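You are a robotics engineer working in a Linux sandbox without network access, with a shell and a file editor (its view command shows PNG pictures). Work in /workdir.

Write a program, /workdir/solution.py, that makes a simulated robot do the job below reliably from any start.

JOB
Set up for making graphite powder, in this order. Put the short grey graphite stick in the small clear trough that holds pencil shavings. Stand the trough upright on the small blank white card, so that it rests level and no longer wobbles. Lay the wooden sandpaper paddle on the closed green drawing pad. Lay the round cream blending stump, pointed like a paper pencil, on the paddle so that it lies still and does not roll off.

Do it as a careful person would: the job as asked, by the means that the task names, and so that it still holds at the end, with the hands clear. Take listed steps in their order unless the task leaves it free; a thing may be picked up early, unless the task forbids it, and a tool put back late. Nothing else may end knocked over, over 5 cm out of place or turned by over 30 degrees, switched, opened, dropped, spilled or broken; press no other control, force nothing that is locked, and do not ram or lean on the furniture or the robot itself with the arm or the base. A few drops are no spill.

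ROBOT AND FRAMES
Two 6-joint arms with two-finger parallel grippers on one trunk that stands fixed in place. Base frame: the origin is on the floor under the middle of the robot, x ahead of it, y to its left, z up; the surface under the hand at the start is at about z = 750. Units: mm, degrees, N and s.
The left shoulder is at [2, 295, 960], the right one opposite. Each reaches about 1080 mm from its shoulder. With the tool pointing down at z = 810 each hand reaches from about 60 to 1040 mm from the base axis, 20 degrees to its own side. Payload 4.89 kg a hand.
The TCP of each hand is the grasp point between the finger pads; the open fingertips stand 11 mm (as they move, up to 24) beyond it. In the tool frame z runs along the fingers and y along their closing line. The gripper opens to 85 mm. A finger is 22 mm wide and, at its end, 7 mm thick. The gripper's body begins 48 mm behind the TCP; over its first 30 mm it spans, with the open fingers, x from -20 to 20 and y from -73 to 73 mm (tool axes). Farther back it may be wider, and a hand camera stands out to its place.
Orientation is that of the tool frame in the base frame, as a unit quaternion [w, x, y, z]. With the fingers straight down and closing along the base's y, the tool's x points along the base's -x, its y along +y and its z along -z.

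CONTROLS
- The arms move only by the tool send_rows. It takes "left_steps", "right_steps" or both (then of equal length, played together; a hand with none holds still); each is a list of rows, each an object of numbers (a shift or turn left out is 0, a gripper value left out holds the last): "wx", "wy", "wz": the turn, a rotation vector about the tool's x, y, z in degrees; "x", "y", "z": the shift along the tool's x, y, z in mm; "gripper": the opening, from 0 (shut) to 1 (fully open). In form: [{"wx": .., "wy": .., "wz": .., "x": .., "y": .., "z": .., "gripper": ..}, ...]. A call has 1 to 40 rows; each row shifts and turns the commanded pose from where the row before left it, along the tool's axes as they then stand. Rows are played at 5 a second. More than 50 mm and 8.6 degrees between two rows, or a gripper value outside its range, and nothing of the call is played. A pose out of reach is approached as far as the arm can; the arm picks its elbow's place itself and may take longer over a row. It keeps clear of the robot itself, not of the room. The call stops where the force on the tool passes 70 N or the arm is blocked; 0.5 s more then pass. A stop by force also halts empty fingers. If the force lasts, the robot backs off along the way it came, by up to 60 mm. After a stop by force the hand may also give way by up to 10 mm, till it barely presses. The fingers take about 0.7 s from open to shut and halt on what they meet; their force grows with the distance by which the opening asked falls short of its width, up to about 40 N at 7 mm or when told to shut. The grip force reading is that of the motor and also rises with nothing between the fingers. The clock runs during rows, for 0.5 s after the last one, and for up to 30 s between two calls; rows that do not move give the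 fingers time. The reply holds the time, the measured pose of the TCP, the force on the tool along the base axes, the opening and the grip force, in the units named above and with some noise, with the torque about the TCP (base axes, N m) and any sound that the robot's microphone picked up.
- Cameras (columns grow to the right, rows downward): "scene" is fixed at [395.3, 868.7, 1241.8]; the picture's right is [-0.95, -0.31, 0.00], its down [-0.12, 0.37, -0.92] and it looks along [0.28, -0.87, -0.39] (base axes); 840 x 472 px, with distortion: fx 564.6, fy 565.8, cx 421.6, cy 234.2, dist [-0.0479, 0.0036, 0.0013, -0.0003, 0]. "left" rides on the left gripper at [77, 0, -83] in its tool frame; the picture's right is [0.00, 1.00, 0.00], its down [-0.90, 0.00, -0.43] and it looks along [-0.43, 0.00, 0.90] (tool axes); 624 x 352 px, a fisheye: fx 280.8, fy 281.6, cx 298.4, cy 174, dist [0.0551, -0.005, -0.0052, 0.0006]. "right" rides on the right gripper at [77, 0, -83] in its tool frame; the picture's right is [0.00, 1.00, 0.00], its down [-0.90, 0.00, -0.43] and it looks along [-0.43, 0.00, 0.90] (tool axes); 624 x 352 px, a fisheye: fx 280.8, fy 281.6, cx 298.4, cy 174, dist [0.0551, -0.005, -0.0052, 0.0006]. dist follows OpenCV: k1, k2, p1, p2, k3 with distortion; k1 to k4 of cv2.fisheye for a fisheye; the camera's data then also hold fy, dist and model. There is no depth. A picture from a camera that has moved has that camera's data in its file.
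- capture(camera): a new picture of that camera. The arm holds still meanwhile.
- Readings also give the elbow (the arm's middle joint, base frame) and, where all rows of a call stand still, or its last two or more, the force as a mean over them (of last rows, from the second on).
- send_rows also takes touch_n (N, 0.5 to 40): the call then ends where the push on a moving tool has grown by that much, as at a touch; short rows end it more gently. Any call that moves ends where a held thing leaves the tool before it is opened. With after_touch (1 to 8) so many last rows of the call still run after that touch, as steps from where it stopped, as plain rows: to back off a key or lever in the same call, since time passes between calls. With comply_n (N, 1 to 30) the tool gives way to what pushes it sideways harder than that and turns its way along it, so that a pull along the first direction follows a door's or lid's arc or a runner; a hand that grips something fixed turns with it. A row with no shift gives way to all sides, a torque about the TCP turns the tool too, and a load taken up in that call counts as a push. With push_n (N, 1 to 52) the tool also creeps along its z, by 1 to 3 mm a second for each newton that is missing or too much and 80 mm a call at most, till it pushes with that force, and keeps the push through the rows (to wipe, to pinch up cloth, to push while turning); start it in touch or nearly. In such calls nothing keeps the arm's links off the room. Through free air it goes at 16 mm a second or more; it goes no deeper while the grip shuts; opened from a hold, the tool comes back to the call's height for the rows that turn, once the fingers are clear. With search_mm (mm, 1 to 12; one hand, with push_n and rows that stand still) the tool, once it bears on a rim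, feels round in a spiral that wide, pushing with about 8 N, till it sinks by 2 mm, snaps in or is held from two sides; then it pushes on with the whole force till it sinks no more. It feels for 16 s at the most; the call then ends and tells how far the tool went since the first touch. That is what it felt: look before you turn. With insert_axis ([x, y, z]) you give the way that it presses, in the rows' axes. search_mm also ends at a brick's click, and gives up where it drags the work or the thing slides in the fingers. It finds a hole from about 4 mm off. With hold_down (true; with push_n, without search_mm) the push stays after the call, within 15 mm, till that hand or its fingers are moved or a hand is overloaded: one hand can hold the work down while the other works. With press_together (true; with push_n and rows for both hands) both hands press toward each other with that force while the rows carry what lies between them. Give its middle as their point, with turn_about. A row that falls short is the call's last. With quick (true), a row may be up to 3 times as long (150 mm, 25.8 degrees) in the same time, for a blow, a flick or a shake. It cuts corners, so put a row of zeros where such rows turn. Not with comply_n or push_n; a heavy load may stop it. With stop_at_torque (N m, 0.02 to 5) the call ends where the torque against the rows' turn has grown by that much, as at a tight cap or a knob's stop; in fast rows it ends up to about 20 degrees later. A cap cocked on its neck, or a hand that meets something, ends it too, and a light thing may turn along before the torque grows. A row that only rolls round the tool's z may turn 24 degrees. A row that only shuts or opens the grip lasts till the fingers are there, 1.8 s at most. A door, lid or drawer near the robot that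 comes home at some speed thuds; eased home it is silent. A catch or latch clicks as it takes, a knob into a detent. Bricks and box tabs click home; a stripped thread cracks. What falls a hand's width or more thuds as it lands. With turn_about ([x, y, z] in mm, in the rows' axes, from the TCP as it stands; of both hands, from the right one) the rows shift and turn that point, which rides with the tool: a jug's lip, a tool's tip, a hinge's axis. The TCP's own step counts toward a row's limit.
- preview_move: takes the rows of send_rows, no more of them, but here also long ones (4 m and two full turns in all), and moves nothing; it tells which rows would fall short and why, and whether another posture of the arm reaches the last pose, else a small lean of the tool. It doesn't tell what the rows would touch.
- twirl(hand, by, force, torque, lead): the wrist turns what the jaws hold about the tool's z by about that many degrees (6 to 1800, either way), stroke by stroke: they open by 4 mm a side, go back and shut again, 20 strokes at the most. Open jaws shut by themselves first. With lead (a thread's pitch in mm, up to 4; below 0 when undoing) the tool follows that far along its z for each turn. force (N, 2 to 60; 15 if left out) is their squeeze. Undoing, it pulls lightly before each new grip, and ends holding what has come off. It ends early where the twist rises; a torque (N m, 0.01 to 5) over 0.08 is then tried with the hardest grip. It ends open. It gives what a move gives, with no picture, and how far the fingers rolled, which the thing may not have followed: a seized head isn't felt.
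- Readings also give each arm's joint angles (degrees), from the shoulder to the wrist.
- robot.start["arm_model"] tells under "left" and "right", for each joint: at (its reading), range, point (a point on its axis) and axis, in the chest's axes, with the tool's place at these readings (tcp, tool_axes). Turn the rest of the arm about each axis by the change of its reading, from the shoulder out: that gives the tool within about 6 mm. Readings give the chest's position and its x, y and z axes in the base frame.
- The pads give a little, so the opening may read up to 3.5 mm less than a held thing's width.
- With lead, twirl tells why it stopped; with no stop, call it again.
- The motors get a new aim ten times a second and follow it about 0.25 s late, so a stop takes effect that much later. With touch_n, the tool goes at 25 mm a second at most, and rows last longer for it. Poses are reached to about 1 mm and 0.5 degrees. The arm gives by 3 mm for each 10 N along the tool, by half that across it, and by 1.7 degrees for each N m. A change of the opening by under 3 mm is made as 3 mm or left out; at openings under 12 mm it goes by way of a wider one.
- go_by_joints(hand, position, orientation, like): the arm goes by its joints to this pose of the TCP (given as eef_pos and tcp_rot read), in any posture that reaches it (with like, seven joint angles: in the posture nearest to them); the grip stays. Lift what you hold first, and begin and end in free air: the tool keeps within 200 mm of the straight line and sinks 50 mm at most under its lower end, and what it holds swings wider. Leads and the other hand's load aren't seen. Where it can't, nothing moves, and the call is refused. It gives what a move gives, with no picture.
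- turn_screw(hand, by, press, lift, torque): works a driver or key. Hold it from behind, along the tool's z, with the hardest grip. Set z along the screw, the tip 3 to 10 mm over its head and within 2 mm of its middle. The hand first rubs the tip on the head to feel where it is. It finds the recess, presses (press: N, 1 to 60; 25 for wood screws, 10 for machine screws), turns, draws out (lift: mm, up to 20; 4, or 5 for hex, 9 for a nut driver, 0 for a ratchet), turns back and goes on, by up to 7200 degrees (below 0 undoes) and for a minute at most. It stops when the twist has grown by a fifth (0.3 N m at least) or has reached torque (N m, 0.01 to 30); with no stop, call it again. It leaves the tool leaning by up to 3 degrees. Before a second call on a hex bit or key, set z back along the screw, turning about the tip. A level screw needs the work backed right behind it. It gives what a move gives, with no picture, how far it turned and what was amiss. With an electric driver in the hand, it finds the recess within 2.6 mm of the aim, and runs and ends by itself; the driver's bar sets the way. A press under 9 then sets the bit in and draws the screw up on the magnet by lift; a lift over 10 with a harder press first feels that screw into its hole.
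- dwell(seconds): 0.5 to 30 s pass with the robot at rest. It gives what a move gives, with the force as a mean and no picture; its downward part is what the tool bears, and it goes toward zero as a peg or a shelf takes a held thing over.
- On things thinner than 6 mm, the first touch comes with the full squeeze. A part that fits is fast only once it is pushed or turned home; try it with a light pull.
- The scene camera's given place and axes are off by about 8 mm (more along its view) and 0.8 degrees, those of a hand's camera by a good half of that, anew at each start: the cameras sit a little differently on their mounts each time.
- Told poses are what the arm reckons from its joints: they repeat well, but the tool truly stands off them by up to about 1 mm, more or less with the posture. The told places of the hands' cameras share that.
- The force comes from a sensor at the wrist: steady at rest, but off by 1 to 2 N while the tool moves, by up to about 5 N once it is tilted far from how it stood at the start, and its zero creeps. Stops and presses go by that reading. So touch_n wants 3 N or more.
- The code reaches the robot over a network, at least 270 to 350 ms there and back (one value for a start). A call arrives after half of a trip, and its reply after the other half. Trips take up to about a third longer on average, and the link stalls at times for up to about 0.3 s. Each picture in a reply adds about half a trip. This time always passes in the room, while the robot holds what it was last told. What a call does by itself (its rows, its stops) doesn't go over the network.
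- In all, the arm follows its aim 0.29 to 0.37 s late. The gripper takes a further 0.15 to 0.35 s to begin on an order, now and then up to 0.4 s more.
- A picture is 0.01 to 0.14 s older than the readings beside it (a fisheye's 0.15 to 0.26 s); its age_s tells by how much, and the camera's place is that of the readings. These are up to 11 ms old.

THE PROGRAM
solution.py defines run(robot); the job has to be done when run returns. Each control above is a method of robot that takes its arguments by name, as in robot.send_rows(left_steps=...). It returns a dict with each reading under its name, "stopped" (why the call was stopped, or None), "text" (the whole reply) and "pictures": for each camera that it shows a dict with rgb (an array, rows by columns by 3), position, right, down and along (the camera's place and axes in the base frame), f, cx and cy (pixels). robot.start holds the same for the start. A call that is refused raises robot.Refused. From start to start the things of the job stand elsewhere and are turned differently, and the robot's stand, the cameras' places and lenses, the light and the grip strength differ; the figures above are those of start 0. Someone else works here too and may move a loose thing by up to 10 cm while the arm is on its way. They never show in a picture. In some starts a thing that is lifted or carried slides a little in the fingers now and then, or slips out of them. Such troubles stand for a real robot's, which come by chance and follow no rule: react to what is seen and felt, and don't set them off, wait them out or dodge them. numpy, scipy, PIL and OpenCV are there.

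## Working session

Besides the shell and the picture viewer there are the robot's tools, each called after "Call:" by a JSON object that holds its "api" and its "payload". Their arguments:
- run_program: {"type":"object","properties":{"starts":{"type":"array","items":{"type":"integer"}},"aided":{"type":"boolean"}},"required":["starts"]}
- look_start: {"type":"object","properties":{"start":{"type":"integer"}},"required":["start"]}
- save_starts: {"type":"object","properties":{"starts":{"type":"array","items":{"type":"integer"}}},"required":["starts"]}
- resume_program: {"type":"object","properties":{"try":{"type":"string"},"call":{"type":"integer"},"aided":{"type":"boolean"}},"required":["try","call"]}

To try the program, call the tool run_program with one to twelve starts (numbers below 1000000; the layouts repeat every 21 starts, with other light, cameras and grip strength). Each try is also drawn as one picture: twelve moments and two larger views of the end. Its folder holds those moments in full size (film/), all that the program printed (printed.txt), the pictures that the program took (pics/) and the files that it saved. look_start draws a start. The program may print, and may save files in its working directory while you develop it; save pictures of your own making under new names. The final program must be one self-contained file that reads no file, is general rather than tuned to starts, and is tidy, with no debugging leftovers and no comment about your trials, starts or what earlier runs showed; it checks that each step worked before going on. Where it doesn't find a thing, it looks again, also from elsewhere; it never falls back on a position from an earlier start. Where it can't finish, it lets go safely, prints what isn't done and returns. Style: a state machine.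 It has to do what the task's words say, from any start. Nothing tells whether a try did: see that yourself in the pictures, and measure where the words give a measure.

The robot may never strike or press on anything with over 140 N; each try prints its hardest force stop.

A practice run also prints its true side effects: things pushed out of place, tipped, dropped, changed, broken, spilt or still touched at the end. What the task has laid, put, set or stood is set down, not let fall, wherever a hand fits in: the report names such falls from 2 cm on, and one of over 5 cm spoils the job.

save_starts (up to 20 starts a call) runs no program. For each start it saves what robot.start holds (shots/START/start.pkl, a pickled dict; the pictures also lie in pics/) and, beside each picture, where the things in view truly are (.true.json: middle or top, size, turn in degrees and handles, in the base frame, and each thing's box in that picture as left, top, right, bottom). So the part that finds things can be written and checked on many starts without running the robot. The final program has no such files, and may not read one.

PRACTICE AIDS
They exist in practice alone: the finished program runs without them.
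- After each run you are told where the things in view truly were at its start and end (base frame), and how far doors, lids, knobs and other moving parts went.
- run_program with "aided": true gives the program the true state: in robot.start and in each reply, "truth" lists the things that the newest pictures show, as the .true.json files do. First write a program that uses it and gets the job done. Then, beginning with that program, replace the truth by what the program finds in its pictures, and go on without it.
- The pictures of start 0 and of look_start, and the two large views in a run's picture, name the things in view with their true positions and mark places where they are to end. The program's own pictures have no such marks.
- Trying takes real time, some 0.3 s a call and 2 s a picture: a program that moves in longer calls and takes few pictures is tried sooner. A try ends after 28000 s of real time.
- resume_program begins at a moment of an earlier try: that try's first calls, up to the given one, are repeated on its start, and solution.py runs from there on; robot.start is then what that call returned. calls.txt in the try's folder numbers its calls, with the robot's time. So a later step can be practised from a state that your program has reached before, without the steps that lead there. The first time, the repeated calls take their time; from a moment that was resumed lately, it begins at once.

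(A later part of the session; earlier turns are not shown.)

```bash
cd /workdir && cat src/10_head.py src/20_camera.py src/30_things.py
```

```text
"""Sets up the desk for making graphite powder.

Stick into the trough, trough onto the card, paddle onto the pad, stump onto the paddle.
Everything is found in the pictures of the hand cameras. Units: mm, degrees, N.
"""
import copy
import itertools
from collections import Counter
from contextlib import suppress
from dataclasses import dataclass, replace
from functools import cached_property

import cv2
import numpy as np
from scipy import ndimage
from scipy.optimize import least_squares
from scipy.spatial import cKDTree
from scipy.spatial.transform import Rotation

DESK = 750.0
FULL_OPENING = 85.0
HANDS = ("left", "right")


class Stuck(Exception):
    """The job can't be taken further."""


# ---------------------------------------------------------------- geometry
# A pose is (x, y, z, yaw, pitch, roll). With all angles 0 the fingers point down and close along
# the base's y; pitch swings them forward about their closing line, roll swings them sideways.

TOOL_DOWN = np.diag([-1.0, 1.0, -1.0])


def tool_axes(pose):
    """The tool's axes, as columns, for one pose or an array of poses."""
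    angles = np.asarray(pose, float)[..., 3:] * (1, -1, 1)
    return Rotation.from_euler("ZYX", angles, degrees=True).as_matrix() @ TOOL_DOWN


def heading(yaw):
    """The level unit vector at this yaw."""
    a = np.radians(yaw)
    return np.stack([np.cos(a), np.sin(a)], -1)


def wrap(angle, period=360.0):
    return (angle + period / 2) % period - period / 2


def at_height(xy, z):
    xy = np.asarray(xy, float)
    return np.concatenate([xy, np.broadcast_to(z, xy.shape[:-1])[..., None]], -1)


def raised(poses, by):
    return poses + np.array([0, 0, by, 0, 0, 0])


def fingertip_reach(opening):
    """How far the fingertips stand beyond the TCP; they swing forward as they close."""
    swing = 37.0 - (FULL_OPENING - opening) / 2
    return np.sqrt(57.5 ** 2 - swing ** 2) - 33.0


def gripper_boxes(opening):
    """The hand as boxes (x0, x1, y0, y1, z0, z1) in the tool frame, from the fingertips back."""
    y, tip = opening / 2, fingertip_reach(opening)
    knuckle = 64 + 0.14 * opening
    finger = [(-11, 11, y, y + 7.5, tip - 38, tip),
              (-9, 9, y, y + 14, tip - 42, tip - 6),
              (-14, 14, y, y + 32, tip - 58, tip - 42),
              (-20, 20, min(y, 7), y + 16, -85, tip - 58),
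              (-7, 7, y + 16, (y + 32 + knuckle) / 2, tip - 76, tip - 58),
              (-7, 7, y + 16, knuckle, -100, tip - 76)]
    mirrored = [(x0, x1, -y1, -y0, z0, z1) for x0, x1, y0, y1, z0, z1 in finger]
    body = [(-20, 20, -40, 40, -100, -48),
            (-56, 38, -38, 38, -200, -83),
            (38, 101, -16, 16, -128, -82)]
    return finger + mirrored + body


# ---------------------------------------------------------------- cameras

def ramp(values, zero, one):
    return np.clip((values - zero) / (one - zero), 0, 1)


def disc(radius):
    return cv2.getStructuringElement(cv2.MORPH_ELLIPSE, (2 * int(round(radius)) + 1,) * 2)


class View:
    """One picture of a hand camera. `mount` corrects that camera's place and is shared by its pictures."""

    def __init__(self, hand, picture, pose, opening, mount, tint=1.0):
        self.hand, self.mount = hand, mount
        rgb = np.asarray(picture["rgb"], np.float32)
        self.rgb = rgb / np.float32(1 + (tint - 1) * ramp(rgb.mean(-1, keepdims=True), 260, 140))
        self.told_place = np.asarray(picture["position"], float)
        self.told_axes = np.array([picture["right"], picture["down"], picture["along"]], float).T
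        self.focal = np.float32([picture["f"], picture["fy"]])
        self.centre = np.float32([picture["cx"], picture["cy"]])
        self.dist = np.asarray(picture["dist"], float)[:4]
        self.tcp, self.tool = np.asarray(pose[:3], float), tool_axes(pose)
        self.opening = opening
        self.usable = self.edges = None
        self.mask_hand(1.5 if mount.any() else 6.0)

    @cached_property
    def cues(self):
        return picture_cues(self.rgb)

    @cached_property
    def bare(self):
        return bare_desk(self)

    def frame(self, mount=None):
        """The camera's place and axes, corrected by a shift and a turn in its own frame."""
        mount = self.mount if mount is None else mount
        turn = Rotation.from_rotvec(mount[3:], degrees=True).as_matrix()
        return self.told_place + self.told_axes @ mount[:3], self.told_axes @ turn

    def project(self, points):
        place, axes = map(np.float32, self.frame())
        local = (np.asarray(points, np.float32) - place) @ axes
        radius = np.hypot(local[..., 0], local[..., 1]) + 1e-6
        theta = np.minimum(np.arctan2(radius, local[..., 2]), 1.6)
        scale = theta * np.polyval(np.float32([*self.dist[::-1], 1]), theta * theta) / radius
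        return local[..., :2] * scale[..., None] * self.focal + self.centre

    def mask_hand(self, margin):
        """Marks the pixels that show neither the hand itself nor the dark rim of the lens."""
        rows, cols = self.rgb.shape[:2]
        v, u = np.mgrid[:rows, :cols]
        inside = np.hypot(u - self.centre[0], v - self.centre[1]) < 1.12 * self.focal[0]
        usable = inside.astype(np.uint8)
        for x0, x1, y0, y1, z0, z1 in gripper_boxes(self.opening)[:-2]:
            spans = [np.linspace(a - margin, b + margin, 3) for a, b in ((x0, x1), (y0, y1), (z0, z1))]
            self.blank(usable, self.tcp + np.array(list(itertools.product(*spans))) @ self.tool.T)
        usable[[0, -1], :] = usable[:, [0, -1]] = 0
        self.usable = usable

    def hand_tint(self):
        """The colour that the camera gives to the hand's grey parts."""
        rgb = self.rgb[cv2.erode(1 - self.usable, disc(8)) > 0]
        level = rgb.mean(1, keepdims=True)
        grey = (level[:, 0] > 20) & (level[:, 0] < 120)
        return np.median(rgb[grey] / level[grey], 0).clip(0.8, 1.2) if grey.sum() > 500 else 1.0

    def blank(self, mask, corners):
        cv2.fillConvexPoly(mask, cv2.convexHull(np.round(self.project(corners)).astype(np.int32)), 0)

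    def without(self, solids):
        """The same picture, with what these convex solids hide marked as unusable."""
        other = copy.copy(self)
        other.usable = self.usable.copy()
        for corners in solids:
            self.blank(other.usable, corners)
        return other

    def sample(self, points, image=None):
        """The picture's values at a 2-D array of points, and where they can be trusted."""
        pixels = self.project(points)
        image = self.rgb if image is None else image
        return (cv2.remap(image, pixels, None, cv2.INTER_LINEAR),
                cv2.remap(self.usable, pixels, None, cv2.INTER_NEAREST) > 0)

    def pixel_size(self, points):
        """About how many mm of a level surface one pixel covers at these points."""
        offset = np.asarray(points, np.float32) - np.float32(self.frame()[0])
        distance = np.linalg.norm(offset, axis=-1)
        return distance / self.focal[0] * np.sqrt(distance / np.maximum(-offset[..., 2], 1.0))


class Grid:
    """A level raster over the desk: rows run along x, columns along y."""

    def __init__(self, x0, x1, y0, y1, step):
        self.origin, self.step = np.array([x0, y0], float), step
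        self.xy = np.stack(np.meshgrid(np.arange(x0, x1, step), np.arange(y0, y1, step), indexing="ij"), -1)
        self.shape = self.xy.shape[:2]

    def place(self, cell):
        return self.origin + np.asarray(cell) * self.step

    def cell(self, xy):
        return (np.asarray(xy) - self.origin) / self.step

    def index(self, xy):
        """The rows and columns of the cells nearest to these places."""
        cells = np.round(self.cell(xy)).astype(int).clip(0, np.array(self.shape) - 1)
        return cells[..., 0], cells[..., 1]

    def at(self, image, xy):
        return image[self.index(xy)]


WORK_AREA = (180, 1200, -780, 780)
PAPER_TOP = DESK + 1.0


def paper_edges(view):
    """Where white paper ends against the dark desk: rays in the camera's frame, normals, mm a pixel."""
    grid = Grid(*WORK_AREA, 2.0)
    grey = view.rgb.mean(-1)
    rgb, seen = view.sample(at_height(grid.xy, PAPER_TOP))
    white = seen & (rgb.min(-1) > 150) & (np.ptp(rgb, axis=-1) < 0.13 * rgb.max(-1))
    white = ndimage.binary_opening(ndimage.binary_closing(white, iterations=3), iterations=9)
    white = ndimage.binary_propagation(white, mask=seen & (rgb.min(-1) > 150))
    smooth = ndimage.gaussian_filter(rgb.mean(-1), 1.5)
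    rim = np.argwhere(white & ~ndimage.binary_erosion(white))[::2]
    if len(rim) == 0:
        return np.zeros((0, 3)), np.zeros((0, 2)), np.zeros(0)
    normal = -np.stack([g[tuple(rim.T)] for g in np.gradient(smooth)], -1)
    normal /= np.linalg.norm(normal, axis=1, keepdims=True) + 1e-9
    xy = grid.place(rim)
    steps = np.linspace(-10, 10, 41)
    profile, seen = view.sample(at_height(xy[:, None] + normal[:, None] * steps[:, None], PAPER_TOP), grey)
    paper, desk = profile[:, :8], profile[:, -8:]
    contrast = paper.mean(1) - desk.mean(1)
    share = (profile - desk.mean(1, keepdims=True)) / np.maximum(contrast, 1)[:, None]
    points = at_height(xy + normal * (steps[0] + 0.5 * (share.sum(1) - 0.5))[:, None], PAPER_TOP)
    size = 1 / np.linalg.norm(view.project(points + at_height(normal, 0)) - view.project(points), axis=1).clip(0.01)
    inner, _ = view.sample(at_height(xy[:, None] - normal[:, None] * np.arange(8, 40, 4)[:, None], PAPER_TOP), grey)
    good = (seen.all(1) & (contrast > 90) & (paper.std(1) < 5) & (desk.std(1) < 5) & (size < 2.5)
            & (inner.min(1) > 0.85 * paper.mean(1)))
    place, axes = view.frame()
    return ((points - place) @ axes)[good], normal[good], size[good]


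def calibrate(views, mounts, flat=None):
    """Corrects the cameras' mounts so that all pictures agree on where the papers' edges lie.

    `flat` tells the places where white things are known to be as flat as paper.
    """
    for view in views:
        view.edges = view.edges or paper_edges(view)
    owner = np.concatenate([np.full(len(view.edges[0]), i) for i, view in enumerate(views)])
    sight, normal, size = (np.concatenate(part) for part in zip(*(view.edges for view in views)))

    def on_desk(x):
        """The edge points for given mounts and for a given glow of white into dark in each picture."""
        trial = dict(zip(HANDS, x[:12].reshape(2, 6)))
        place, axes = map(np.array, zip(*(view.frame(trial[view.hand]) for view in views)))
        ray = np.einsum("nij,nj->ni", axes[owner], sight)
        hit = place[owner, :2] + ray[:, :2] / ray[:, 2:] * (PAPER_TOP - place[owner, 2:])
        return hit - normal * ((0.4 + x[12:][owner]) * size)[:, None]

    x = np.concatenate([mounts[hand] for hand in HANDS] + [np.zeros(len(views))])
    if flat is not None:
        keep = flat(on_desk(x))
        owner, sight, normal, size = owner[keep], sight[keep], normal[keep], size[keep]
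    spread = np.concatenate([np.tile([4, 4, 7, 0.4, 0.4, 0.4], 2), np.full(len(views), 0.15)])
    for gate in (25.0, 10.0, 4.0):
        keys = np.c_[on_desk(x), normal * gate * 4]
        first, second = [np.zeros(0, int)], [np.zeros(0, int)]
        for i in np.unique(owner):
            own, later = np.flatnonzero(owner == i), np.flatnonzero(owner > i)
            distance, nearest = cKDTree(keys[own]).query(keys[later])
            first.append(own[nearest[distance < gate]])
            second.append(later[distance < gate])
        first, second = np.concatenate(first), np.concatenate(second)
        if len(first) < 100:
            return False
        weight = 1 / (0.1 * gate * np.hypot(size[first], size[second]))

        def misfit(x):
            hit = on_desk(x)
            error = ((hit[first] - hit[second]) * normal[first]).sum(1) * weight
            return np.concatenate([np.sign(error) * np.sqrt(np.log1p(error ** 2)) * 0.25, x / spread])

        fit = least_squares(misfit, x, x_scale=spread, max_nfev=20)
        x = fit.x
    for hand, mount in zip(HANDS, x[:12].reshape(2, 6)):
        mounts[hand][:] = mount
    for view in views:
        view.mask_hand(2.0)
    return True


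# ---------------------------------------------------------------- the things of the job
# Each thing has its own frame: u along its long axis, v across it, heights from its underside.
# A spot is (x, y, yaw) of that frame.

@dataclass(frozen=True)
class Mark:
    """One trait of a thing's looks: a cue that is expected (or, with `absent`, not) at some points."""
    cue: str
    points: np.ndarray
    height: float
    weight: float
    normal: float = 0.0
    absent: bool = False


def lattice(u0, u1, v0, v1, spacing):
    """Points that cover a rectangle, its rim included."""
    us, vs = (np.linspace(a, b, int(np.ceil((b - a) / spacing)) + 1) for a, b in ((u0, u1), (v0, v1)))
    return np.stack(np.meshgrid(us, vs, indexing="ij"), -1).reshape(-1, 2)


def area(cue, u0, u1, v0, v1, height, weight, absent=False):
    spacing = max(np.sqrt((u1 - u0) * (v1 - v0) / 24), (u1 - u0) / 12, (v1 - v0) / 12)
    return [Mark(cue, lattice(u0, u1, v0, v1, spacing), height, weight, absent=absent)]


def sides(u0, u1, half_width, height, weight, absent=False):
    """Two edges along u."""
    return [Mark("edge", lattice(u0, u1, v, v, (u1 - u0) / 14), height, weight, 90.0, absent)
            for v in (-half_width, half_width)]


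def flanks(cue, u0, u1, v, height, weight):
    """Two strips beside the thing that don't show its own cue."""
    return area(cue, u0, u1, -v - 2, -v + 2, height, weight, True) + area(cue, u0, u1, v - 2, v + 2, height, weight, True)


def end(u, half_width, height, weight):
    """An edge across u."""
    return [Mark("edge", lattice(u, u, -half_width, half_width, max(half_width / 6, 1.5)), height, weight)]


def turned(places, turns):
    return np.array([(u, v, turn) for u, v in places for turn in turns], float)


def inside(box, points):
    """How far points of a thing's frame lie inside a box (u0, u1, half width, ...)."""
    u, v = points[..., 0], points[..., 1]
    return np.minimum(np.minimum(u - box[0], box[1] - u), box[2] - np.abs(v))


@dataclass(frozen=True, eq=False)
class Thing:
    name: str
    solids: tuple               # boxes (u0, u1, half width, height)
    period: float               # the turn after which it looks the same
    key_cue: str                # the cue that its middle shows
    marks: list
    least_quality: float        # how well the marks have to be met
    bed: tuple = ()             # the box on whose top other things can lie
    grips: tuple = ()           # ways to take it: (u, turn of the hand, width, height of the fingertips, cost)
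    max_pitch: float = 0.0
    max_roll: float = 0.0
    flat_top: bool = False
    rests: np.ndarray = None    # spots for it in its target's frame, the best first
    bearing: np.ndarray = None  # its points that have to lie over the target's bed

    @property
    def length(self):
        return max(box[1] for box in self.solids) - min(box[0] for box in self.solids)

    @property
    def height(self):
        return max(box[3] for box in self.solids)

    def footprint(self, spacing, inset=0.0):
        """Points that cover its underside, keeping this far from its long sides."""
        return np.concatenate([lattice(u0, u1, min(inset - v, 0), max(v - inset, 0), spacing)
                               for u0, u1, v, _ in self.solids])

    def corners(self, spot, floor):
        """For each of its boxes, slightly enlarged, the corners in the base frame."""
        return [np.concatenate([at_height(to_desk(spot, lattice(u0 - 2, u1 + 2, -v - 2, v + 2, 30)), floor + z)
                                for z in (0, height)]) for u0, u1, v, height in self.solids]


STICK = Thing(
    "graphite stick", ((-23.5, 23.5, 3.5, 7.0),), 180.0, "grey",
    area("grey", -20, 20, -1, 1, 7, 1.5) + sides(-20, 20, 3.6, 6.5, 1.0)
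    + end(-23.5, 1.5, 7, 0.5) + end(23.5, 1.5, 7, 0.5) + flanks("grey", -20, 20, 11, 3, 0.3)
    + sides(-38, -29, 3.6, 6.5, 0.25, True) + sides(29, 38, 3.6, 6.5, 0.25, True), 0.7,
    grips=((0, 0, 7, 1.3, 0), (-8, 0, 7, 1.3, 4), (8, 0, 7, 1.3, 4), (0, 90, 47, 1.3, 8)),
    max_pitch=24, max_roll=8, flat_top=True, rests=turned([(0, 0)], range(0, 360, 15)), bearing=lattice(-18, 18, 0, 0, 36))
TROUGH = Thing(
    "shavings trough", ((-34.0, 34.0, 29.0, 38.0), (-54.0, -34.0, 11.0, 19.0)), 360.0, "speckle",
    area("speckle", -25, 0, -22, 22, 4, 1.0) + area("speckle", 0, 26, -22, 22, 4, 1.0)
    + area("tan", -25, 26, -22, 22, 4, 1.0) + flanks("speckle", -20, 20, 41, 4, 0.4)
    + area("speckle", 42, 48, -20, 20, 4, 0.4, True)
    + sides(-28, 28, 28.3, 38, 0.5) + end(33.3, 24, 38, 0.2) + end(-33.3, 24, 38, 0.2)
    + sides(-26, 28, 27, 4, 0.3) + end(32, 22, 4, 0.4) + end(-30.5, 22, 4, 0.3)
    + area("grey", -50, -37, -7, 7, 19, 0.8) + sides(-51, -37, 11, 19, 0.4) + end(-54, 8, 19, 0.4), 0.53,
    bed=(-32.0, 32.0, 27.0, 4.0), max_pitch=16,
    grips=((0, 0, 58, 15, 0), (-10, 0, 58, 15, 3), (10, 0, 58, 15, 4), (0, 0, 58, 22, 4), (0, 90, 68, 22, 20)),
    rests=np.array([(*5 * heading(turn), turn) for turn in range(0, 360, 15)]),
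    bearing=lattice(-34, 34, -29, 29, 70))
CARD = Thing(
    "white card", ((-74.0, 74.0, 52.5, 2.0),), 180.0, "pale",
    area("pale", -66, 66, -45, 45, 2, 2.0) + area("speckle", -60, 60, -40, 40, 2, 1.0, True)
    + sides(-68, 68, 52.7, 2, 1.0) + end(-74.2, 47, 2, 1.0) + end(74.2, 47, 2, 1.0)
    + flanks("pale", -68, 68, 60, 2, 0.4)
    + area("pale", -84, -80, -47, 47, 2, 0.4, True) + area("pale", 80, 84, -47, 47, 2, 0.4, True), 0.75,
    bed=(-74.0, 74.0, 52.5, 2.0))
PAD = Thing(
    "drawing pad", ((-105.0, 105.0, 74.0, 10.0),), 360.0, "pale",
    area("pale", -95, 35, -65, 65, 10, 2.0) + area("speckle", 49, 58, -48, 48, 10, 1.5)
    + area("pale", 96, 100, -60, 60, 10, 0.5, True) + flanks("pale", -98, 85, 84, 10, 0.4)
    + sides(-98, 85, 74.2, 10, 1.0) + end(-105.2, 68, 10, 1.0) + end(91, 68, 10, 1.0), 0.64,
    bed=(-105.0, 105.0, 74.0, 10.0))
PADDLE = Thing(
    "sandpaper paddle", ((-6.0, 90.0, 16.0, 9.0), (-20.0, -6.0, 15.0, 5.0), (-90.0, -20.0, 11.0, 5.0)),
    360.0, "bright",
    area("sand", 0, 84, -11, 11, 9, 2.0) + area("bright", -84, -12, -7, 7, 5, 1.0)
    + sides(-2, 86, 16.1, 8, 1.0) + sides(-84, -24, 11.1, 5, 0.7) + end(90, 12, 8, 0.5) + end(-90, 6, 5, 0.5)
    + area("sand", 97, 107, -10, 10, 8, 0.5, True) + flanks("sand", -84, -26, 17, 5, 0.4), 0.7,
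    bed=(-5.0, 90.0, 14.0, 9.0), max_pitch=32, max_roll=6, flat_top=True,
    grips=((15, 0, 32, 1.3, 0), (32, 0, 32, 1.3, 3), (50, 0, 32, 1.3, 8), (-36, 0, 29, 1.3, 14)),
    rests=turned(itertools.product((-6, -21, 9, -36, 24), (0, -15, 15, -30, 30)), range(0, 360, 10)),
    bearing=lattice(-70, 70, -10, 10, 140))
STUMP = Thing(
    "blending stump", ((-67.5, 67.5, 5.5, 11.0),), 180.0, "cream",
    area("cream", -52, 52, -2, 2, 9, 2.0) + sides(-54, 0, 5.8, 5.5, 0.5) + sides(0, 54, 5.8, 5.5, 0.5)
    + flanks("cream", -50, 50, 11, 4, 0.55) + end(-67, 1.5, 5.5, 0.1) + end(67, 1.5, 5.5, 0.1)
    + sides(-80, -62, 5.8, 5.5, 0.25, True) + sides(62, 80, 5.8, 5.5, 0.25, True)
    + area("cream", -78, -66, -1, 1, 5.5, 0.3, True) + area("cream", 66, 78, -1, 1, 5.5, 0.3, True), 0.72,
    grips=tuple((u, 0, 11, 1.3, cost) for u, cost in ((0, 0), (-20, 3), (20, 3), (-38, 9), (38, 9))),
    max_pitch=32, max_roll=8, rests=turned([(32, 0)], (0, 180)), bearing=lattice(-6, 6, 0, 0, 12))
STICK_IN_SHAVINGS = replace(STICK, least_quality=0.77, marks=(
    area("grey", -20, 20, -1, 1, 7, 2.0) + area("tan", -20, 20, -1, 1, 7, 2.0, True)
    + [mark for v in (-8, 8) for cue in ("tan", "speckle") for mark in area(cue, -20, 20, v - 1, v + 1, 2, 0.4)]
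    + area("tan", -28, -26, -2, 2, 4, 0.1) + area("tan", 26, 28, -2, 2, 4, 0.1)))

STACKING = THINGS = (CARD, PAD, TROUGH, PADDLE, STUMP, STICK)   # a thing can lie on those before it
STEPS = ((STICK, TROUGH), (TROUGH, CARD), (PADDLE, PAD), (STUMP, PADDLE))


def to_desk(spots, points):
    """Points of a thing's frame in the base frame, for one spot or an array of spots."""
    spots = np.asarray(spots)[..., None, :]
    u, v = np.asarray(points, spots.dtype).T
    cos, sin = np.cos(np.radians(spots[..., 2])), np.sin(np.radians(spots[..., 2]))
    return np.stack([spots[..., 0] + cos * u - sin * v, spots[..., 1] + sin * u + cos * v], -1)


def to_thing(spot, xy):
    """Points of the base frame in the frame of a thing at this spot."""
    return (np.asarray(xy) - spot[:2]) @ np.stack([heading(spot[2]), heading(spot[2] + 90)], -1)
```

```bash
cd /workdir && cat src/40_finding.py src/50_clutter.py src/55_scene.py
```

```text
# ---------------------------------------------------------------- finding things in pictures

UNSEEN = 0.5    # what a hidden part of a mark counts for


def picture_cues(rgb):
    """How well each pixel fits each kind of surface, from 0 to 255."""
    r, g, b = cv2.split(cv2.GaussianBlur(rgb, (0, 0), 0.7))
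    most, least = np.maximum(np.maximum(r, g), b) + 4, np.minimum(np.minimum(r, g), b)
    warmth = (r - b) / most
    shade = np.log(rgb.mean(-1) + 20)
    dx, dy = (cv2.Sobel(shade, cv2.CV_32F, *order, scale=1 / 8) for order in ((1, 0), (0, 1)))
    xx, xy, yy = (cv2.GaussianBlur(product, (0, 0), 2) for product in (dx * dx, dx * dy, dy * dy))
    grain = np.sqrt(np.maximum((xx + yy) / 2 - np.hypot((xx - yy) / 2, xy), 0))
    pale = ramp(least, 115, 155) * ramp(warmth, 0.19, 0.11)
    ridge = cv2.morphologyEx(cv2.GaussianBlur(pale * (2 * r - b), (0, 0), 1.5), cv2.MORPH_TOPHAT, disc(14))
    cues = {"pale": pale,
            "cream": pale * ramp(ridge, 4, 10),
            "bright": ramp(r, 120, 165) * ramp(warmth, -0.12, -0.04),
            "sand": ramp(r, 115, 160) * ramp((g - b) / most, 0.08, 0.18),
            "grey": ramp(warmth, 0.17, 0.06) * ramp(warmth, -0.42, -0.28) * ramp(most, 35, 58)
            * ramp(least, 190, 150) * ramp((r - g) / most, 0.24, 0.12),
            "tan": ramp(cv2.GaussianBlur(warmth, (0, 0), 2), 0.03, 0.14) * ramp(most, 30, 55),
            "speckle": ramp(grain, 0.022, 0.042)}
    return {name: np.round(255 * cue).astype(np.uint8) for name, cue in cues.items()}


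def shares(marks):
    weights = np.array([mark.weight for mark in marks])
    return weights / weights.sum()


def log_score(value, seen):
    return np.log(0.1 + 0.9 * (value + UNSEEN * (1 - seen)))


class Evidence:
    """What some views show of level planes over a patch of the desk, fused by their sharpness."""

    def __init__(self, views, grid):
        self.views, self.grid = views, grid
        self.planes, self.layers, self.blur = {}, {}, None

    def plane(self, z):
        """Each cue on the plane at a height, and where that plane is seen."""
        if z not in self.planes:
            points = at_height(self.grid.xy, z).astype(np.float32)
            totals, weights = Counter(), np.float32(1e-9)
            for view in self.views:
                pixels, size = view.project(points), view.pixel_size(points)
                seen = cv2.remap(view.usable, pixels, None, cv2.INTER_NEAREST) * (size < 3.5)
                weight = (cv2.erode(seen, None, iterations=2) / size ** 4)[..., None]
                totals["edge"] += self.edges(cv2.remap(view.rgb, pixels, None, cv2.INTER_LINEAR)) * weight
                for name, cue in view.cues.items():
                    totals[name] += cv2.remap(cue, pixels, None, cv2.INTER_LINEAR)[..., None] * (weight / 255)
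                weights = weights + weight
            for total in totals.values():
                total /= weights
            self.planes[z] = totals, weights > 1e-6
        return self.planes[z]

    def edges(self, rgb):
        """Edge strength, 1 on a crisp edge, times the cosine and sine of twice its normal's angle."""
        shade = cv2.GaussianBlur(np.sqrt(rgb + 10), (0, 0), 0.7)
        dx, dy = (cv2.Sobel(shade, cv2.CV_32F, *order, scale=1 / 8) for order in ((0, 1), (1, 0)))
        xx, xy, yy = ((a * b) @ np.ones(3, np.float32) for a, b in ((dx, dx), (dx, dy), (dy, dy)))
        strongest = cv2.dilate(xx + yy, np.ones((3, 3), np.uint8)) + (0.15 * self.grid.step) ** 2
        return np.dstack([xx - yy, 2 * xy]) / strongest[..., None]

    def layer(self, cue, z, blur):
        """The blurred cue where it is seen, with the share that is seen as the last channel."""
        if blur != self.blur:
            self.layers, self.blur = {}, blur
        if (cue, z) not in self.layers:
            cues, seen = self.plane(z)
            layer = cv2.GaussianBlur(np.dstack([cues[cue], seen]), (0, 0), blur / self.grid.step)
            if cue == "edge":
                layer[..., :2] *= np.hypot(1, 0.8 * blur / self.grid.step)
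            self.layers[cue, z] = layer
        return self.layers[cue, z]

    def agreement(self, mark, spots, z, blur):
        """For each spot: which share of a mark's points agrees with it, and which share is seen."""
        layer = self.layer(mark.cue, z, blur)
        cells = ((to_desk(spots, mark.points) - self.grid.origin) / self.grid.step)[..., ::-1].astype(np.float32)
        mean = cv2.reduce(cv2.remap(layer, cells, None, cv2.INTER_LINEAR), 1, cv2.REDUCE_AVG)[:, 0]
        value, seen = mean[:, 0], mean[:, -1]
        if mark.cue == "edge":
            value = (mean[:, :2] * heading(2 * (spots[:, 2] + mark.normal))).sum(1)
        value = np.clip(value, 0, seen)
        return seen - value if mark.absent else value, seen

    def match(self, marks, spots, floor, blur):
        """For each spot, from 0 to 1: a score to rank by, how well the seen marks are met, how much is seen."""
        value, seen = np.moveaxis([self.agreement(mark, spots, floor + mark.height, blur) for mark in marks], 0, -1)
        weight = shares(marks)
        share = seen @ weight + 1e-6
        quality = np.exp(seen * np.log(0.1 + 0.9 * value / (seen + 1e-6)) @ weight / share)
        return np.array([np.exp(log_score(value, seen) @ weight), quality, share])

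    def sift(self, marks, spots, z, blur):
        """The spots that fit roughly, with their scores; for speed, all marks are looked for at one height."""
        total = np.zeros(len(spots))
        for share, mark in sorted(zip(shares(marks), marks), key=lambda pair: -pair[0]):
            if len(spots):
                total += share * log_score(*self.agreement(mark, spots, z, blur))
                spots, total = spots[total > np.log(0.45)], total[total > np.log(0.45)]
        return np.c_[spots, total]


@dataclass
class Sighting:
    spot: np.ndarray
    floor: float
    score: float
    margin: float   # by how much the seen marks are met better than they have to be
    seen: float


def fit(thing, views, spot, floor, inertia=0.001):
    """Moves a guess to where the thing's marks fit best; each mm has to gain `inertia` in score."""
    reach = thing.length / 2 + 35
    sharpest = min(view.pixel_size(at_height(spot[:2], floor)) for view in views)
    step = float(np.clip(max(sharpest, thing.length / 200), 0.6, 1.5))
    evidence = Evidence(views, Grid(spot[0] - reach, spot[0] + reach, spot[1] - reach, spot[1] + reach, step))
    offsets = np.array(list(itertools.product((0, -1, 1, -2, 2), repeat=3)), float)
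    offsets[:, 2] *= np.degrees(2.5 / thing.length)
    for stride, blur in ((2.5, 2.5), (1.5, 1.5), (1.5, 1.5), (0.7, 1.0), (0.7, 1.0), (0.3, 1.0)):
        trials = np.c_[to_desk(spot, offsets[:, :2] * stride), spot[2] + offsets[:, 2] * stride]
        matches = evidence.match(thing.marks, trials, floor, blur)
        best = np.argmax(matches[0] - inertia * np.abs(offsets).sum(1) * stride)
        spot = trials[best]
    score, quality, seen = matches[:, best]
    return Sighting(spot, floor, score, quality - thing.least_quality, seen)


def guesses(thing, evidence, floor, allowed, count):
    """The most likely spots of a thing among the cells that `allowed` lets through."""
    grid, level = evidence.grid, 6.0
    width = min(2 * thing.solids[0][2], 40)
    spacing = 3.0 if width < 20 else 4.5 if thing.length < 200 else 6.0
    every = max(1, round(spacing / grid.step))
    key = evidence.layer(thing.key_cue, floor + level, width / 5)[::every, ::every]
    xy = grid.xy[::every, ::every]
    xy = xy[(key[..., 0] > 0.4 * key[..., 1]) | (key[..., 1] < 0.5)]
    xy = xy[allowed(xy)]
    turn = min(np.degrees(3.2 * spacing / thing.length), 10)
    low = [mark for mark in thing.marks if mark.height < 12]
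    sparse = [replace(mark, points=mark.points[2::5]) for mark in low]
    ranked = [np.zeros((0, 4))]
    for yaw, first in itertools.product(np.arange(0, thing.period, turn), range(0, len(xy), 30000)):
        spots = at_height(xy[first:first + 30000], yaw).astype(np.float32)
        rough = evidence.sift(sparse, spots, floor + level, 0.6 * spacing)
        likely = rough[np.argsort(-rough[:, 3])[:300], :3]
        ranked.append(evidence.sift(low, likely, floor + level, 0.6 * spacing))
    ranked = np.concatenate(ranked)
    spots = ranked[np.argsort(-ranked[:, 3]), :3]
    chosen = []
    while len(spots) and len(chosen) < count:
        chosen.append(spots[0])
        spots = spots[(np.linalg.norm(spots[:, :2] - spots[0, :2], axis=1) > 0.3 * thing.length)
                      | (np.abs(wrap(spots[:, 2] - spots[0, 2], thing.period)) > 30)]
    return chosen


# ---------------------------------------------------------------- what stands on the desk

def steepness(shade):
    return np.sqrt(sum(cv2.Sobel(shade, cv2.CV_32F, *order, scale=1 / 8) ** 2 for order in ((1, 0), (0, 1))).sum(-1))


def bare_desk(view):
    """The pixels that show the bare desk: it is dark brown, and its glare comes and goes gradually."""
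    shade = cv2.GaussianBlur(np.sqrt(view.rgb + 10), (0, 0), 1.2)
    fine, coarse = (cv2.GaussianBlur(shade, (0, 0), sigma) for sigma in (1.6, 5))
    r, g, b = cv2.split(shade ** 2 - 10)
    edgeless = steepness(shade) < 0.3
    smooth = (steepness(fine) < 0.11) | (edgeless & (steepness(fine - coarse) < 0.08))
    smooth &= (b < 1.15 * r + 6) & (g < 175)
    labels, count = ndimage.label(cv2.morphologyEx(smooth * view.usable, cv2.MORPH_OPEN, disc(2)))
    index, size = np.arange(count + 1), np.bincount(labels.ravel())
    dark, warmth = (ndimage.sum_labels(values, labels, index) / size for values in (r < 105, r - b))
    sure = ((index > 0) & (size > 1200) & (dark > 0.4) & (warmth > 4) & (warmth < 33))[labels].astype(np.float32)

    near_sure = cv2.GaussianBlur(sure, (0, 0), 12) + 1e-6
    desk_shade = cv2.GaussianBlur(shade * sure[..., None], (0, 0), 12) / near_sure[..., None]
    alike = (np.linalg.norm(shade - desk_shade, axis=-1) < 1.5) & edgeless & (near_sure > 0.01)
    alike = cv2.morphologyEx(alike.astype(np.uint8), cv2.MORPH_OPEN, disc(1))
    return cv2.dilate(alike | sure.astype(np.uint8), disc(1)) & view.usable


class Clutter:
    """The heights of what stands on the desk: space is free where a picture sees the ground through it."""

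    LEVELS = (2, 7, 13, 20, 28, 38, 50, 65, 85, 110, 140, 190)

    def __init__(self, views):
        self.grid = Grid(*WORK_AREA, 2.0)
        points = at_height(self.grid.xy, DESK)
        seen = bare = white = 0
        for view in views:
            pale, usable = view.sample(points, view.cues["pale"])
            sharp = usable & (view.pixel_size(points) < 2.5)
            seen, white = seen + sharp, white + sharp * (pale > 127)
            bare = bare + sharp * view.sample(points, view.bare)[0]
        self.bare = bare >= 2
        self.desk = self.desk_top()
        self.sheets = self.outlines((white > 0.6 * seen) * self.desk)
        self.heights = self.LEVELS[-1] * cv2.erode(self.desk, disc(4)).astype(np.float32)
        self.carve(views)

    def desk_top(self):
        """The cells behind the desk's front edge and between its sides."""
        labels, _ = ndimage.label(ndimage.binary_opening(self.bare, iterations=5))
        large = np.bincount(labels.ravel()) * self.grid.step ** 2 > 180 ** 2
        cells = np.argwhere(large[labels] & (labels > 0))
        if len(cells) == 0:
            raise Stuck("the desk is not to be seen")
        corners = cv2.boxPoints(cv2.minAreaRect(cells[:, ::-1].astype(np.float32)))
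        desk = cv2.fillConvexPoly(np.zeros(self.grid.shape, np.uint8), np.round(corners).astype(np.int32), 1)
        return np.maximum.accumulate(desk, axis=0)

    def outlines(self, white):
        """The rims of those white patches that are wide enough to be sheets of paper."""
        sheets = cv2.morphologyEx(cv2.morphologyEx(white, cv2.MORPH_CLOSE, disc(3)), cv2.MORPH_OPEN, disc(16))
        sheets = cv2.dilate(cv2.dilate(sheets, disc(10)) & white | sheets, disc(2))
        rims, _ = cv2.findContours(sheets, cv2.RETR_EXTERNAL, cv2.CHAIN_APPROX_NONE)
        return [at_height(self.grid.place(rim[:, 0, ::-1]), PAPER_TOP) for rim in rims]

    def ground(self, view):
        """The pixels that show the desk or a sheet of paper on it."""
        paper = np.zeros_like(view.usable)
        for rim in self.sheets:
            cv2.fillPoly(paper, [np.round(view.project(rim)).astype(np.int32)], 1)
        paper &= view.cues["pale"] > 127
        seam = cv2.dilate(view.bare, disc(5)) & cv2.dilate(paper, disc(4))
        return (view.bare | paper | seam) & view.usable

    def carve(self, views):
        """Lowers each column to the first level at which one of the views sees through it."""
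        cells, grounds = np.argwhere(self.heights > 0), [self.ground(view) for view in views]
        for below, level in zip((0,) + self.LEVELS[1:], self.LEVELS):
            for view, ground in zip(views, grounds):
                points = at_height(self.grid.place(cells), DESK + level)
                limit = np.array(ground.shape[::-1]) - 1
                column, row = np.round(view.project(points)).astype(int).clip(0, limit).T
                free = (ground[row, column] > 0) & (view.pixel_size(points) < 3.0)
                at = tuple(cells[free].T)
                self.heights[at] = np.minimum(self.heights[at], below)
                cells = cells[~free]

    def draw(self, heights, spot, box, height, margin=0.0):
        """Sets the cells under one box of a thing to a height."""
        u0, u1, v = box[0] - margin, box[1] + margin, box[2] + margin
        corners = self.grid.cell(to_desk(spot, [(u0, -v), (u1, -v), (u1, v), (u0, v)]))
        cv2.fillConvexPoly(heights, np.round(corners[:, ::-1] * 16).astype(np.int32), float(height), shift=4)

    def erase(self, thing, spot):
        """Takes a thing of the job out of the clutter, as its place is followed apart."""
        for box in thing.solids:
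            self.draw(self.heights, spot, box, 0, margin=7 + 0.1 * box[3])


class Relief:
    """The heights over the desk, widened by safety margins."""

    MARGINS = (3, 8, 16)

    def __init__(self, grid, heights):
        self.grid = grid
        tall = cv2.dilate(np.where(heights >= 50, heights + 10, 0).astype(np.float32), disc(2))
        self.widened = np.stack([cv2.dilate(np.maximum(heights, tall), disc((margin - 1) / grid.step))
                                 for margin in self.MARGINS])

    def at(self, xy, margin):
        return self.widened[(np.searchsorted(self.MARGINS, margin), *self.grid.index(xy))]

    def gap(self, poses, points, margin):
        """The least height of points of the tool frame over the relief, for each pose (and its margin)."""
        placed = poses[:, None, :3] + points @ tool_axes(poses).transpose(0, 2, 1)
        return (placed[..., 2] - DESK - self.at(placed[..., :2], np.reshape(margin, (-1, 1)))).min(1)


# ---------------------------------------------------------------- where everything is

class Scene:
    """The places of the job's things as last seen, and the clutter round them."""

    def __init__(self, views):
        self.clutter = Clutter(views)
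        self.spots, self.floors = {}, {}
        self.refuted = {thing: [] for thing in THINGS}

    def on_desk(self, xy):
        return self.clutter.grid.at(self.clutter.desk, xy) > 0

    def on_bare_desk(self, xy):
        return self.clutter.grid.at(self.clutter.bare, xy)

    def riders(self, thing):
        """What lies on a thing, directly or not."""
        return [other for other in STACKING[STACKING.index(thing) + 1:]
                if thing.bed and thing in self.spots and other in self.spots
                and inside(thing.bed, to_thing(self.spots[thing], self.spots[other][:2])) > 0]

    def note(self, thing, spot, floor=None):
        """Gives a thing a new place; what lies on it goes along."""
        riders, old = self.riders(thing), self.spots.get(thing)
        self.spots[thing] = np.array(spot, float)
        self.floors[thing] = floor or self.floor_under(thing, spot)
        for other in riders:
            x, y = to_desk(self.spots[thing], [to_thing(old, self.spots[other][:2])])[0]
            self.spots[other] = np.array([x, y, self.spots[other][2] + spot[2] - old[2]])
            self.floors[other] = self.floor_under(other, self.spots[other])

    def forget(self, thing):
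        """A close look has shown that a thing is not where it was taken to be."""
        self.refuted[thing].append(self.spots.pop(thing)[:2])

    def floor_under(self, thing, spot):
        """The height of what a thing at this spot lies on."""
        floor = DESK
        for other in STACKING[:STACKING.index(thing)]:
            if other.bed and other in self.spots and inside(other.bed, to_thing(self.spots[other], spot[:2])) > 0:
                floor = max(floor, self.floors[other] + other.bed[3])
        return floor

    def possible_floors(self, thing, spot):
        """Across the rim of something, a thing may lie at either height. The lowest comes first."""
        points = to_desk(spot, np.outer((-0.2, 0, 0.2), (thing.length, 0)))
        return sorted({self.floor_under(thing, xy) for xy in points})

    def unhidden(self, thing, views):
        """The views with what lies on a thing blanked out."""
        solids = [box for other in self.riders(thing) for box in other.corners(self.spots[other], self.floors[other])]
        return [view.without(solids) for view in views]

    def in_trough(self, xy):
        return TROUGH in self.spots and inside(TROUGH.bed, to_thing(self.spots[TROUGH], xy)) > 0

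    def fit(self, thing, views, spot, **options):
        look = STICK_IN_SHAVINGS if thing is STICK and self.in_trough(spot[:2]) else thing
        sightings = [fit(look, views, spot, floor, **options) for floor in self.possible_floors(thing, spot)]
        return max(sightings, key=lambda s: s.score + 0.03 * (s.floor == self.floor_under(thing, s.spot)))

    def best_sighting(self, thing, views, candidates, known=None):
        """The most credible of the candidate spots; less is asked of a thing's known spot."""
        sightings = [self.fit(thing, views, spot) for spot in candidates]
        best = max((s for s in sightings if s.margin > 0 and s.seen > 0.5),
                   key=lambda s: s.score, default=None)
        if known is not None:
            stayed = self.fit(thing, views, known, inertia=0.003)
            if stayed.margin > -0.06 and stayed.seen > 0.3 and (best is None or best.score < stayed.score + 0.06):
                return stayed
        return best

    def candidates(self, thing, evidence, floor, allowed, count):
        spots = guesses(thing, evidence, floor, lambda xy: self.on_desk(xy) & allowed(xy), count)
        if thing is STICK:
            spots += guesses(STICK_IN_SHAVINGS, evidence, floor, lambda xy: self.in_trough(xy) & allowed(xy), 1)
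        return spots

    def find_anywhere(self, things, views, reachable):
        """Looks for things all over the desk. Returns those that are not found."""
        evidence = Evidence(views, Grid(*WORK_AREA, 1.5))
        missing = []
        for thing in sorted(things, key=STACKING.index):
            def allowed(xy):
                good = reachable(xy)
                for place in self.refuted[thing]:
                    good &= np.linalg.norm(xy - place, axis=-1) > 20
                return good

            sighting = self.best_sighting(thing, self.unhidden(thing, views),
                                          self.candidates(thing, evidence, DESK, allowed, 6))
            if sighting is None:
                missing.append(thing)
            else:
                self.note(thing, sighting.spot, sighting.floor)
                self.clutter.erase(thing, sighting.spot)
        return missing

    def find_near(self, thing, views, radius=130.0):
        """Looks for a thing round its last place. Returns whether it is found."""
        known, views = self.spots[thing], self.unhidden(thing, views)
        half = radius + thing.length / 2 + 20
        evidence = Evidence(views, Grid(known[0] - half, known[0] + half, known[1] - half, known[1] + half, 1.5))
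        candidates = []
        for floor in {self.floors[thing], DESK}:
            candidates += self.candidates(thing, evidence, floor,
                                          lambda xy: np.linalg.norm(xy - known[:2], axis=-1) < radius, 3)
        sighting = self.best_sighting(thing, views, candidates, known)
        if sighting is not None:
            sighting.spot[2] = known[2] + wrap(sighting.spot[2] - known[2], thing.period)
            self.note(thing, sighting.spot, sighting.floor)
        return sighting is not None

    def lies_on(self, thing, target):
        """Whether a thing lies on its target as the job asks."""
        if thing not in self.spots or target not in self.spots:
            return False
        points = to_desk(self.spots[thing], thing.bearing)
        return bool(inside(target.bed, to_thing(self.spots[target], points)).min() > 0)

    def relief(self, without):
        """The heights of everything but one thing and what lies on it."""
        heights = self.clutter.heights.copy()
        left_out = [without] + self.riders(without) if without else []
        for thing in STACKING:
            if thing not in left_out and thing in self.spots:
                own, base = np.zeros_like(heights), self.floors[thing] - DESK
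                for box in sorted(thing.solids, key=lambda box: box[3]):
                    self.clutter.draw(own, self.spots[thing], box, base + box[3], margin=-1)
                if thing.bed and thing.bed[3] < thing.height:
                    self.clutter.draw(own, self.spots[thing], thing.bed, base + thing.bed[3], margin=-2.5)
                heights = np.maximum(heights, own)
        return Relief(self.clutter.grid, heights)
```

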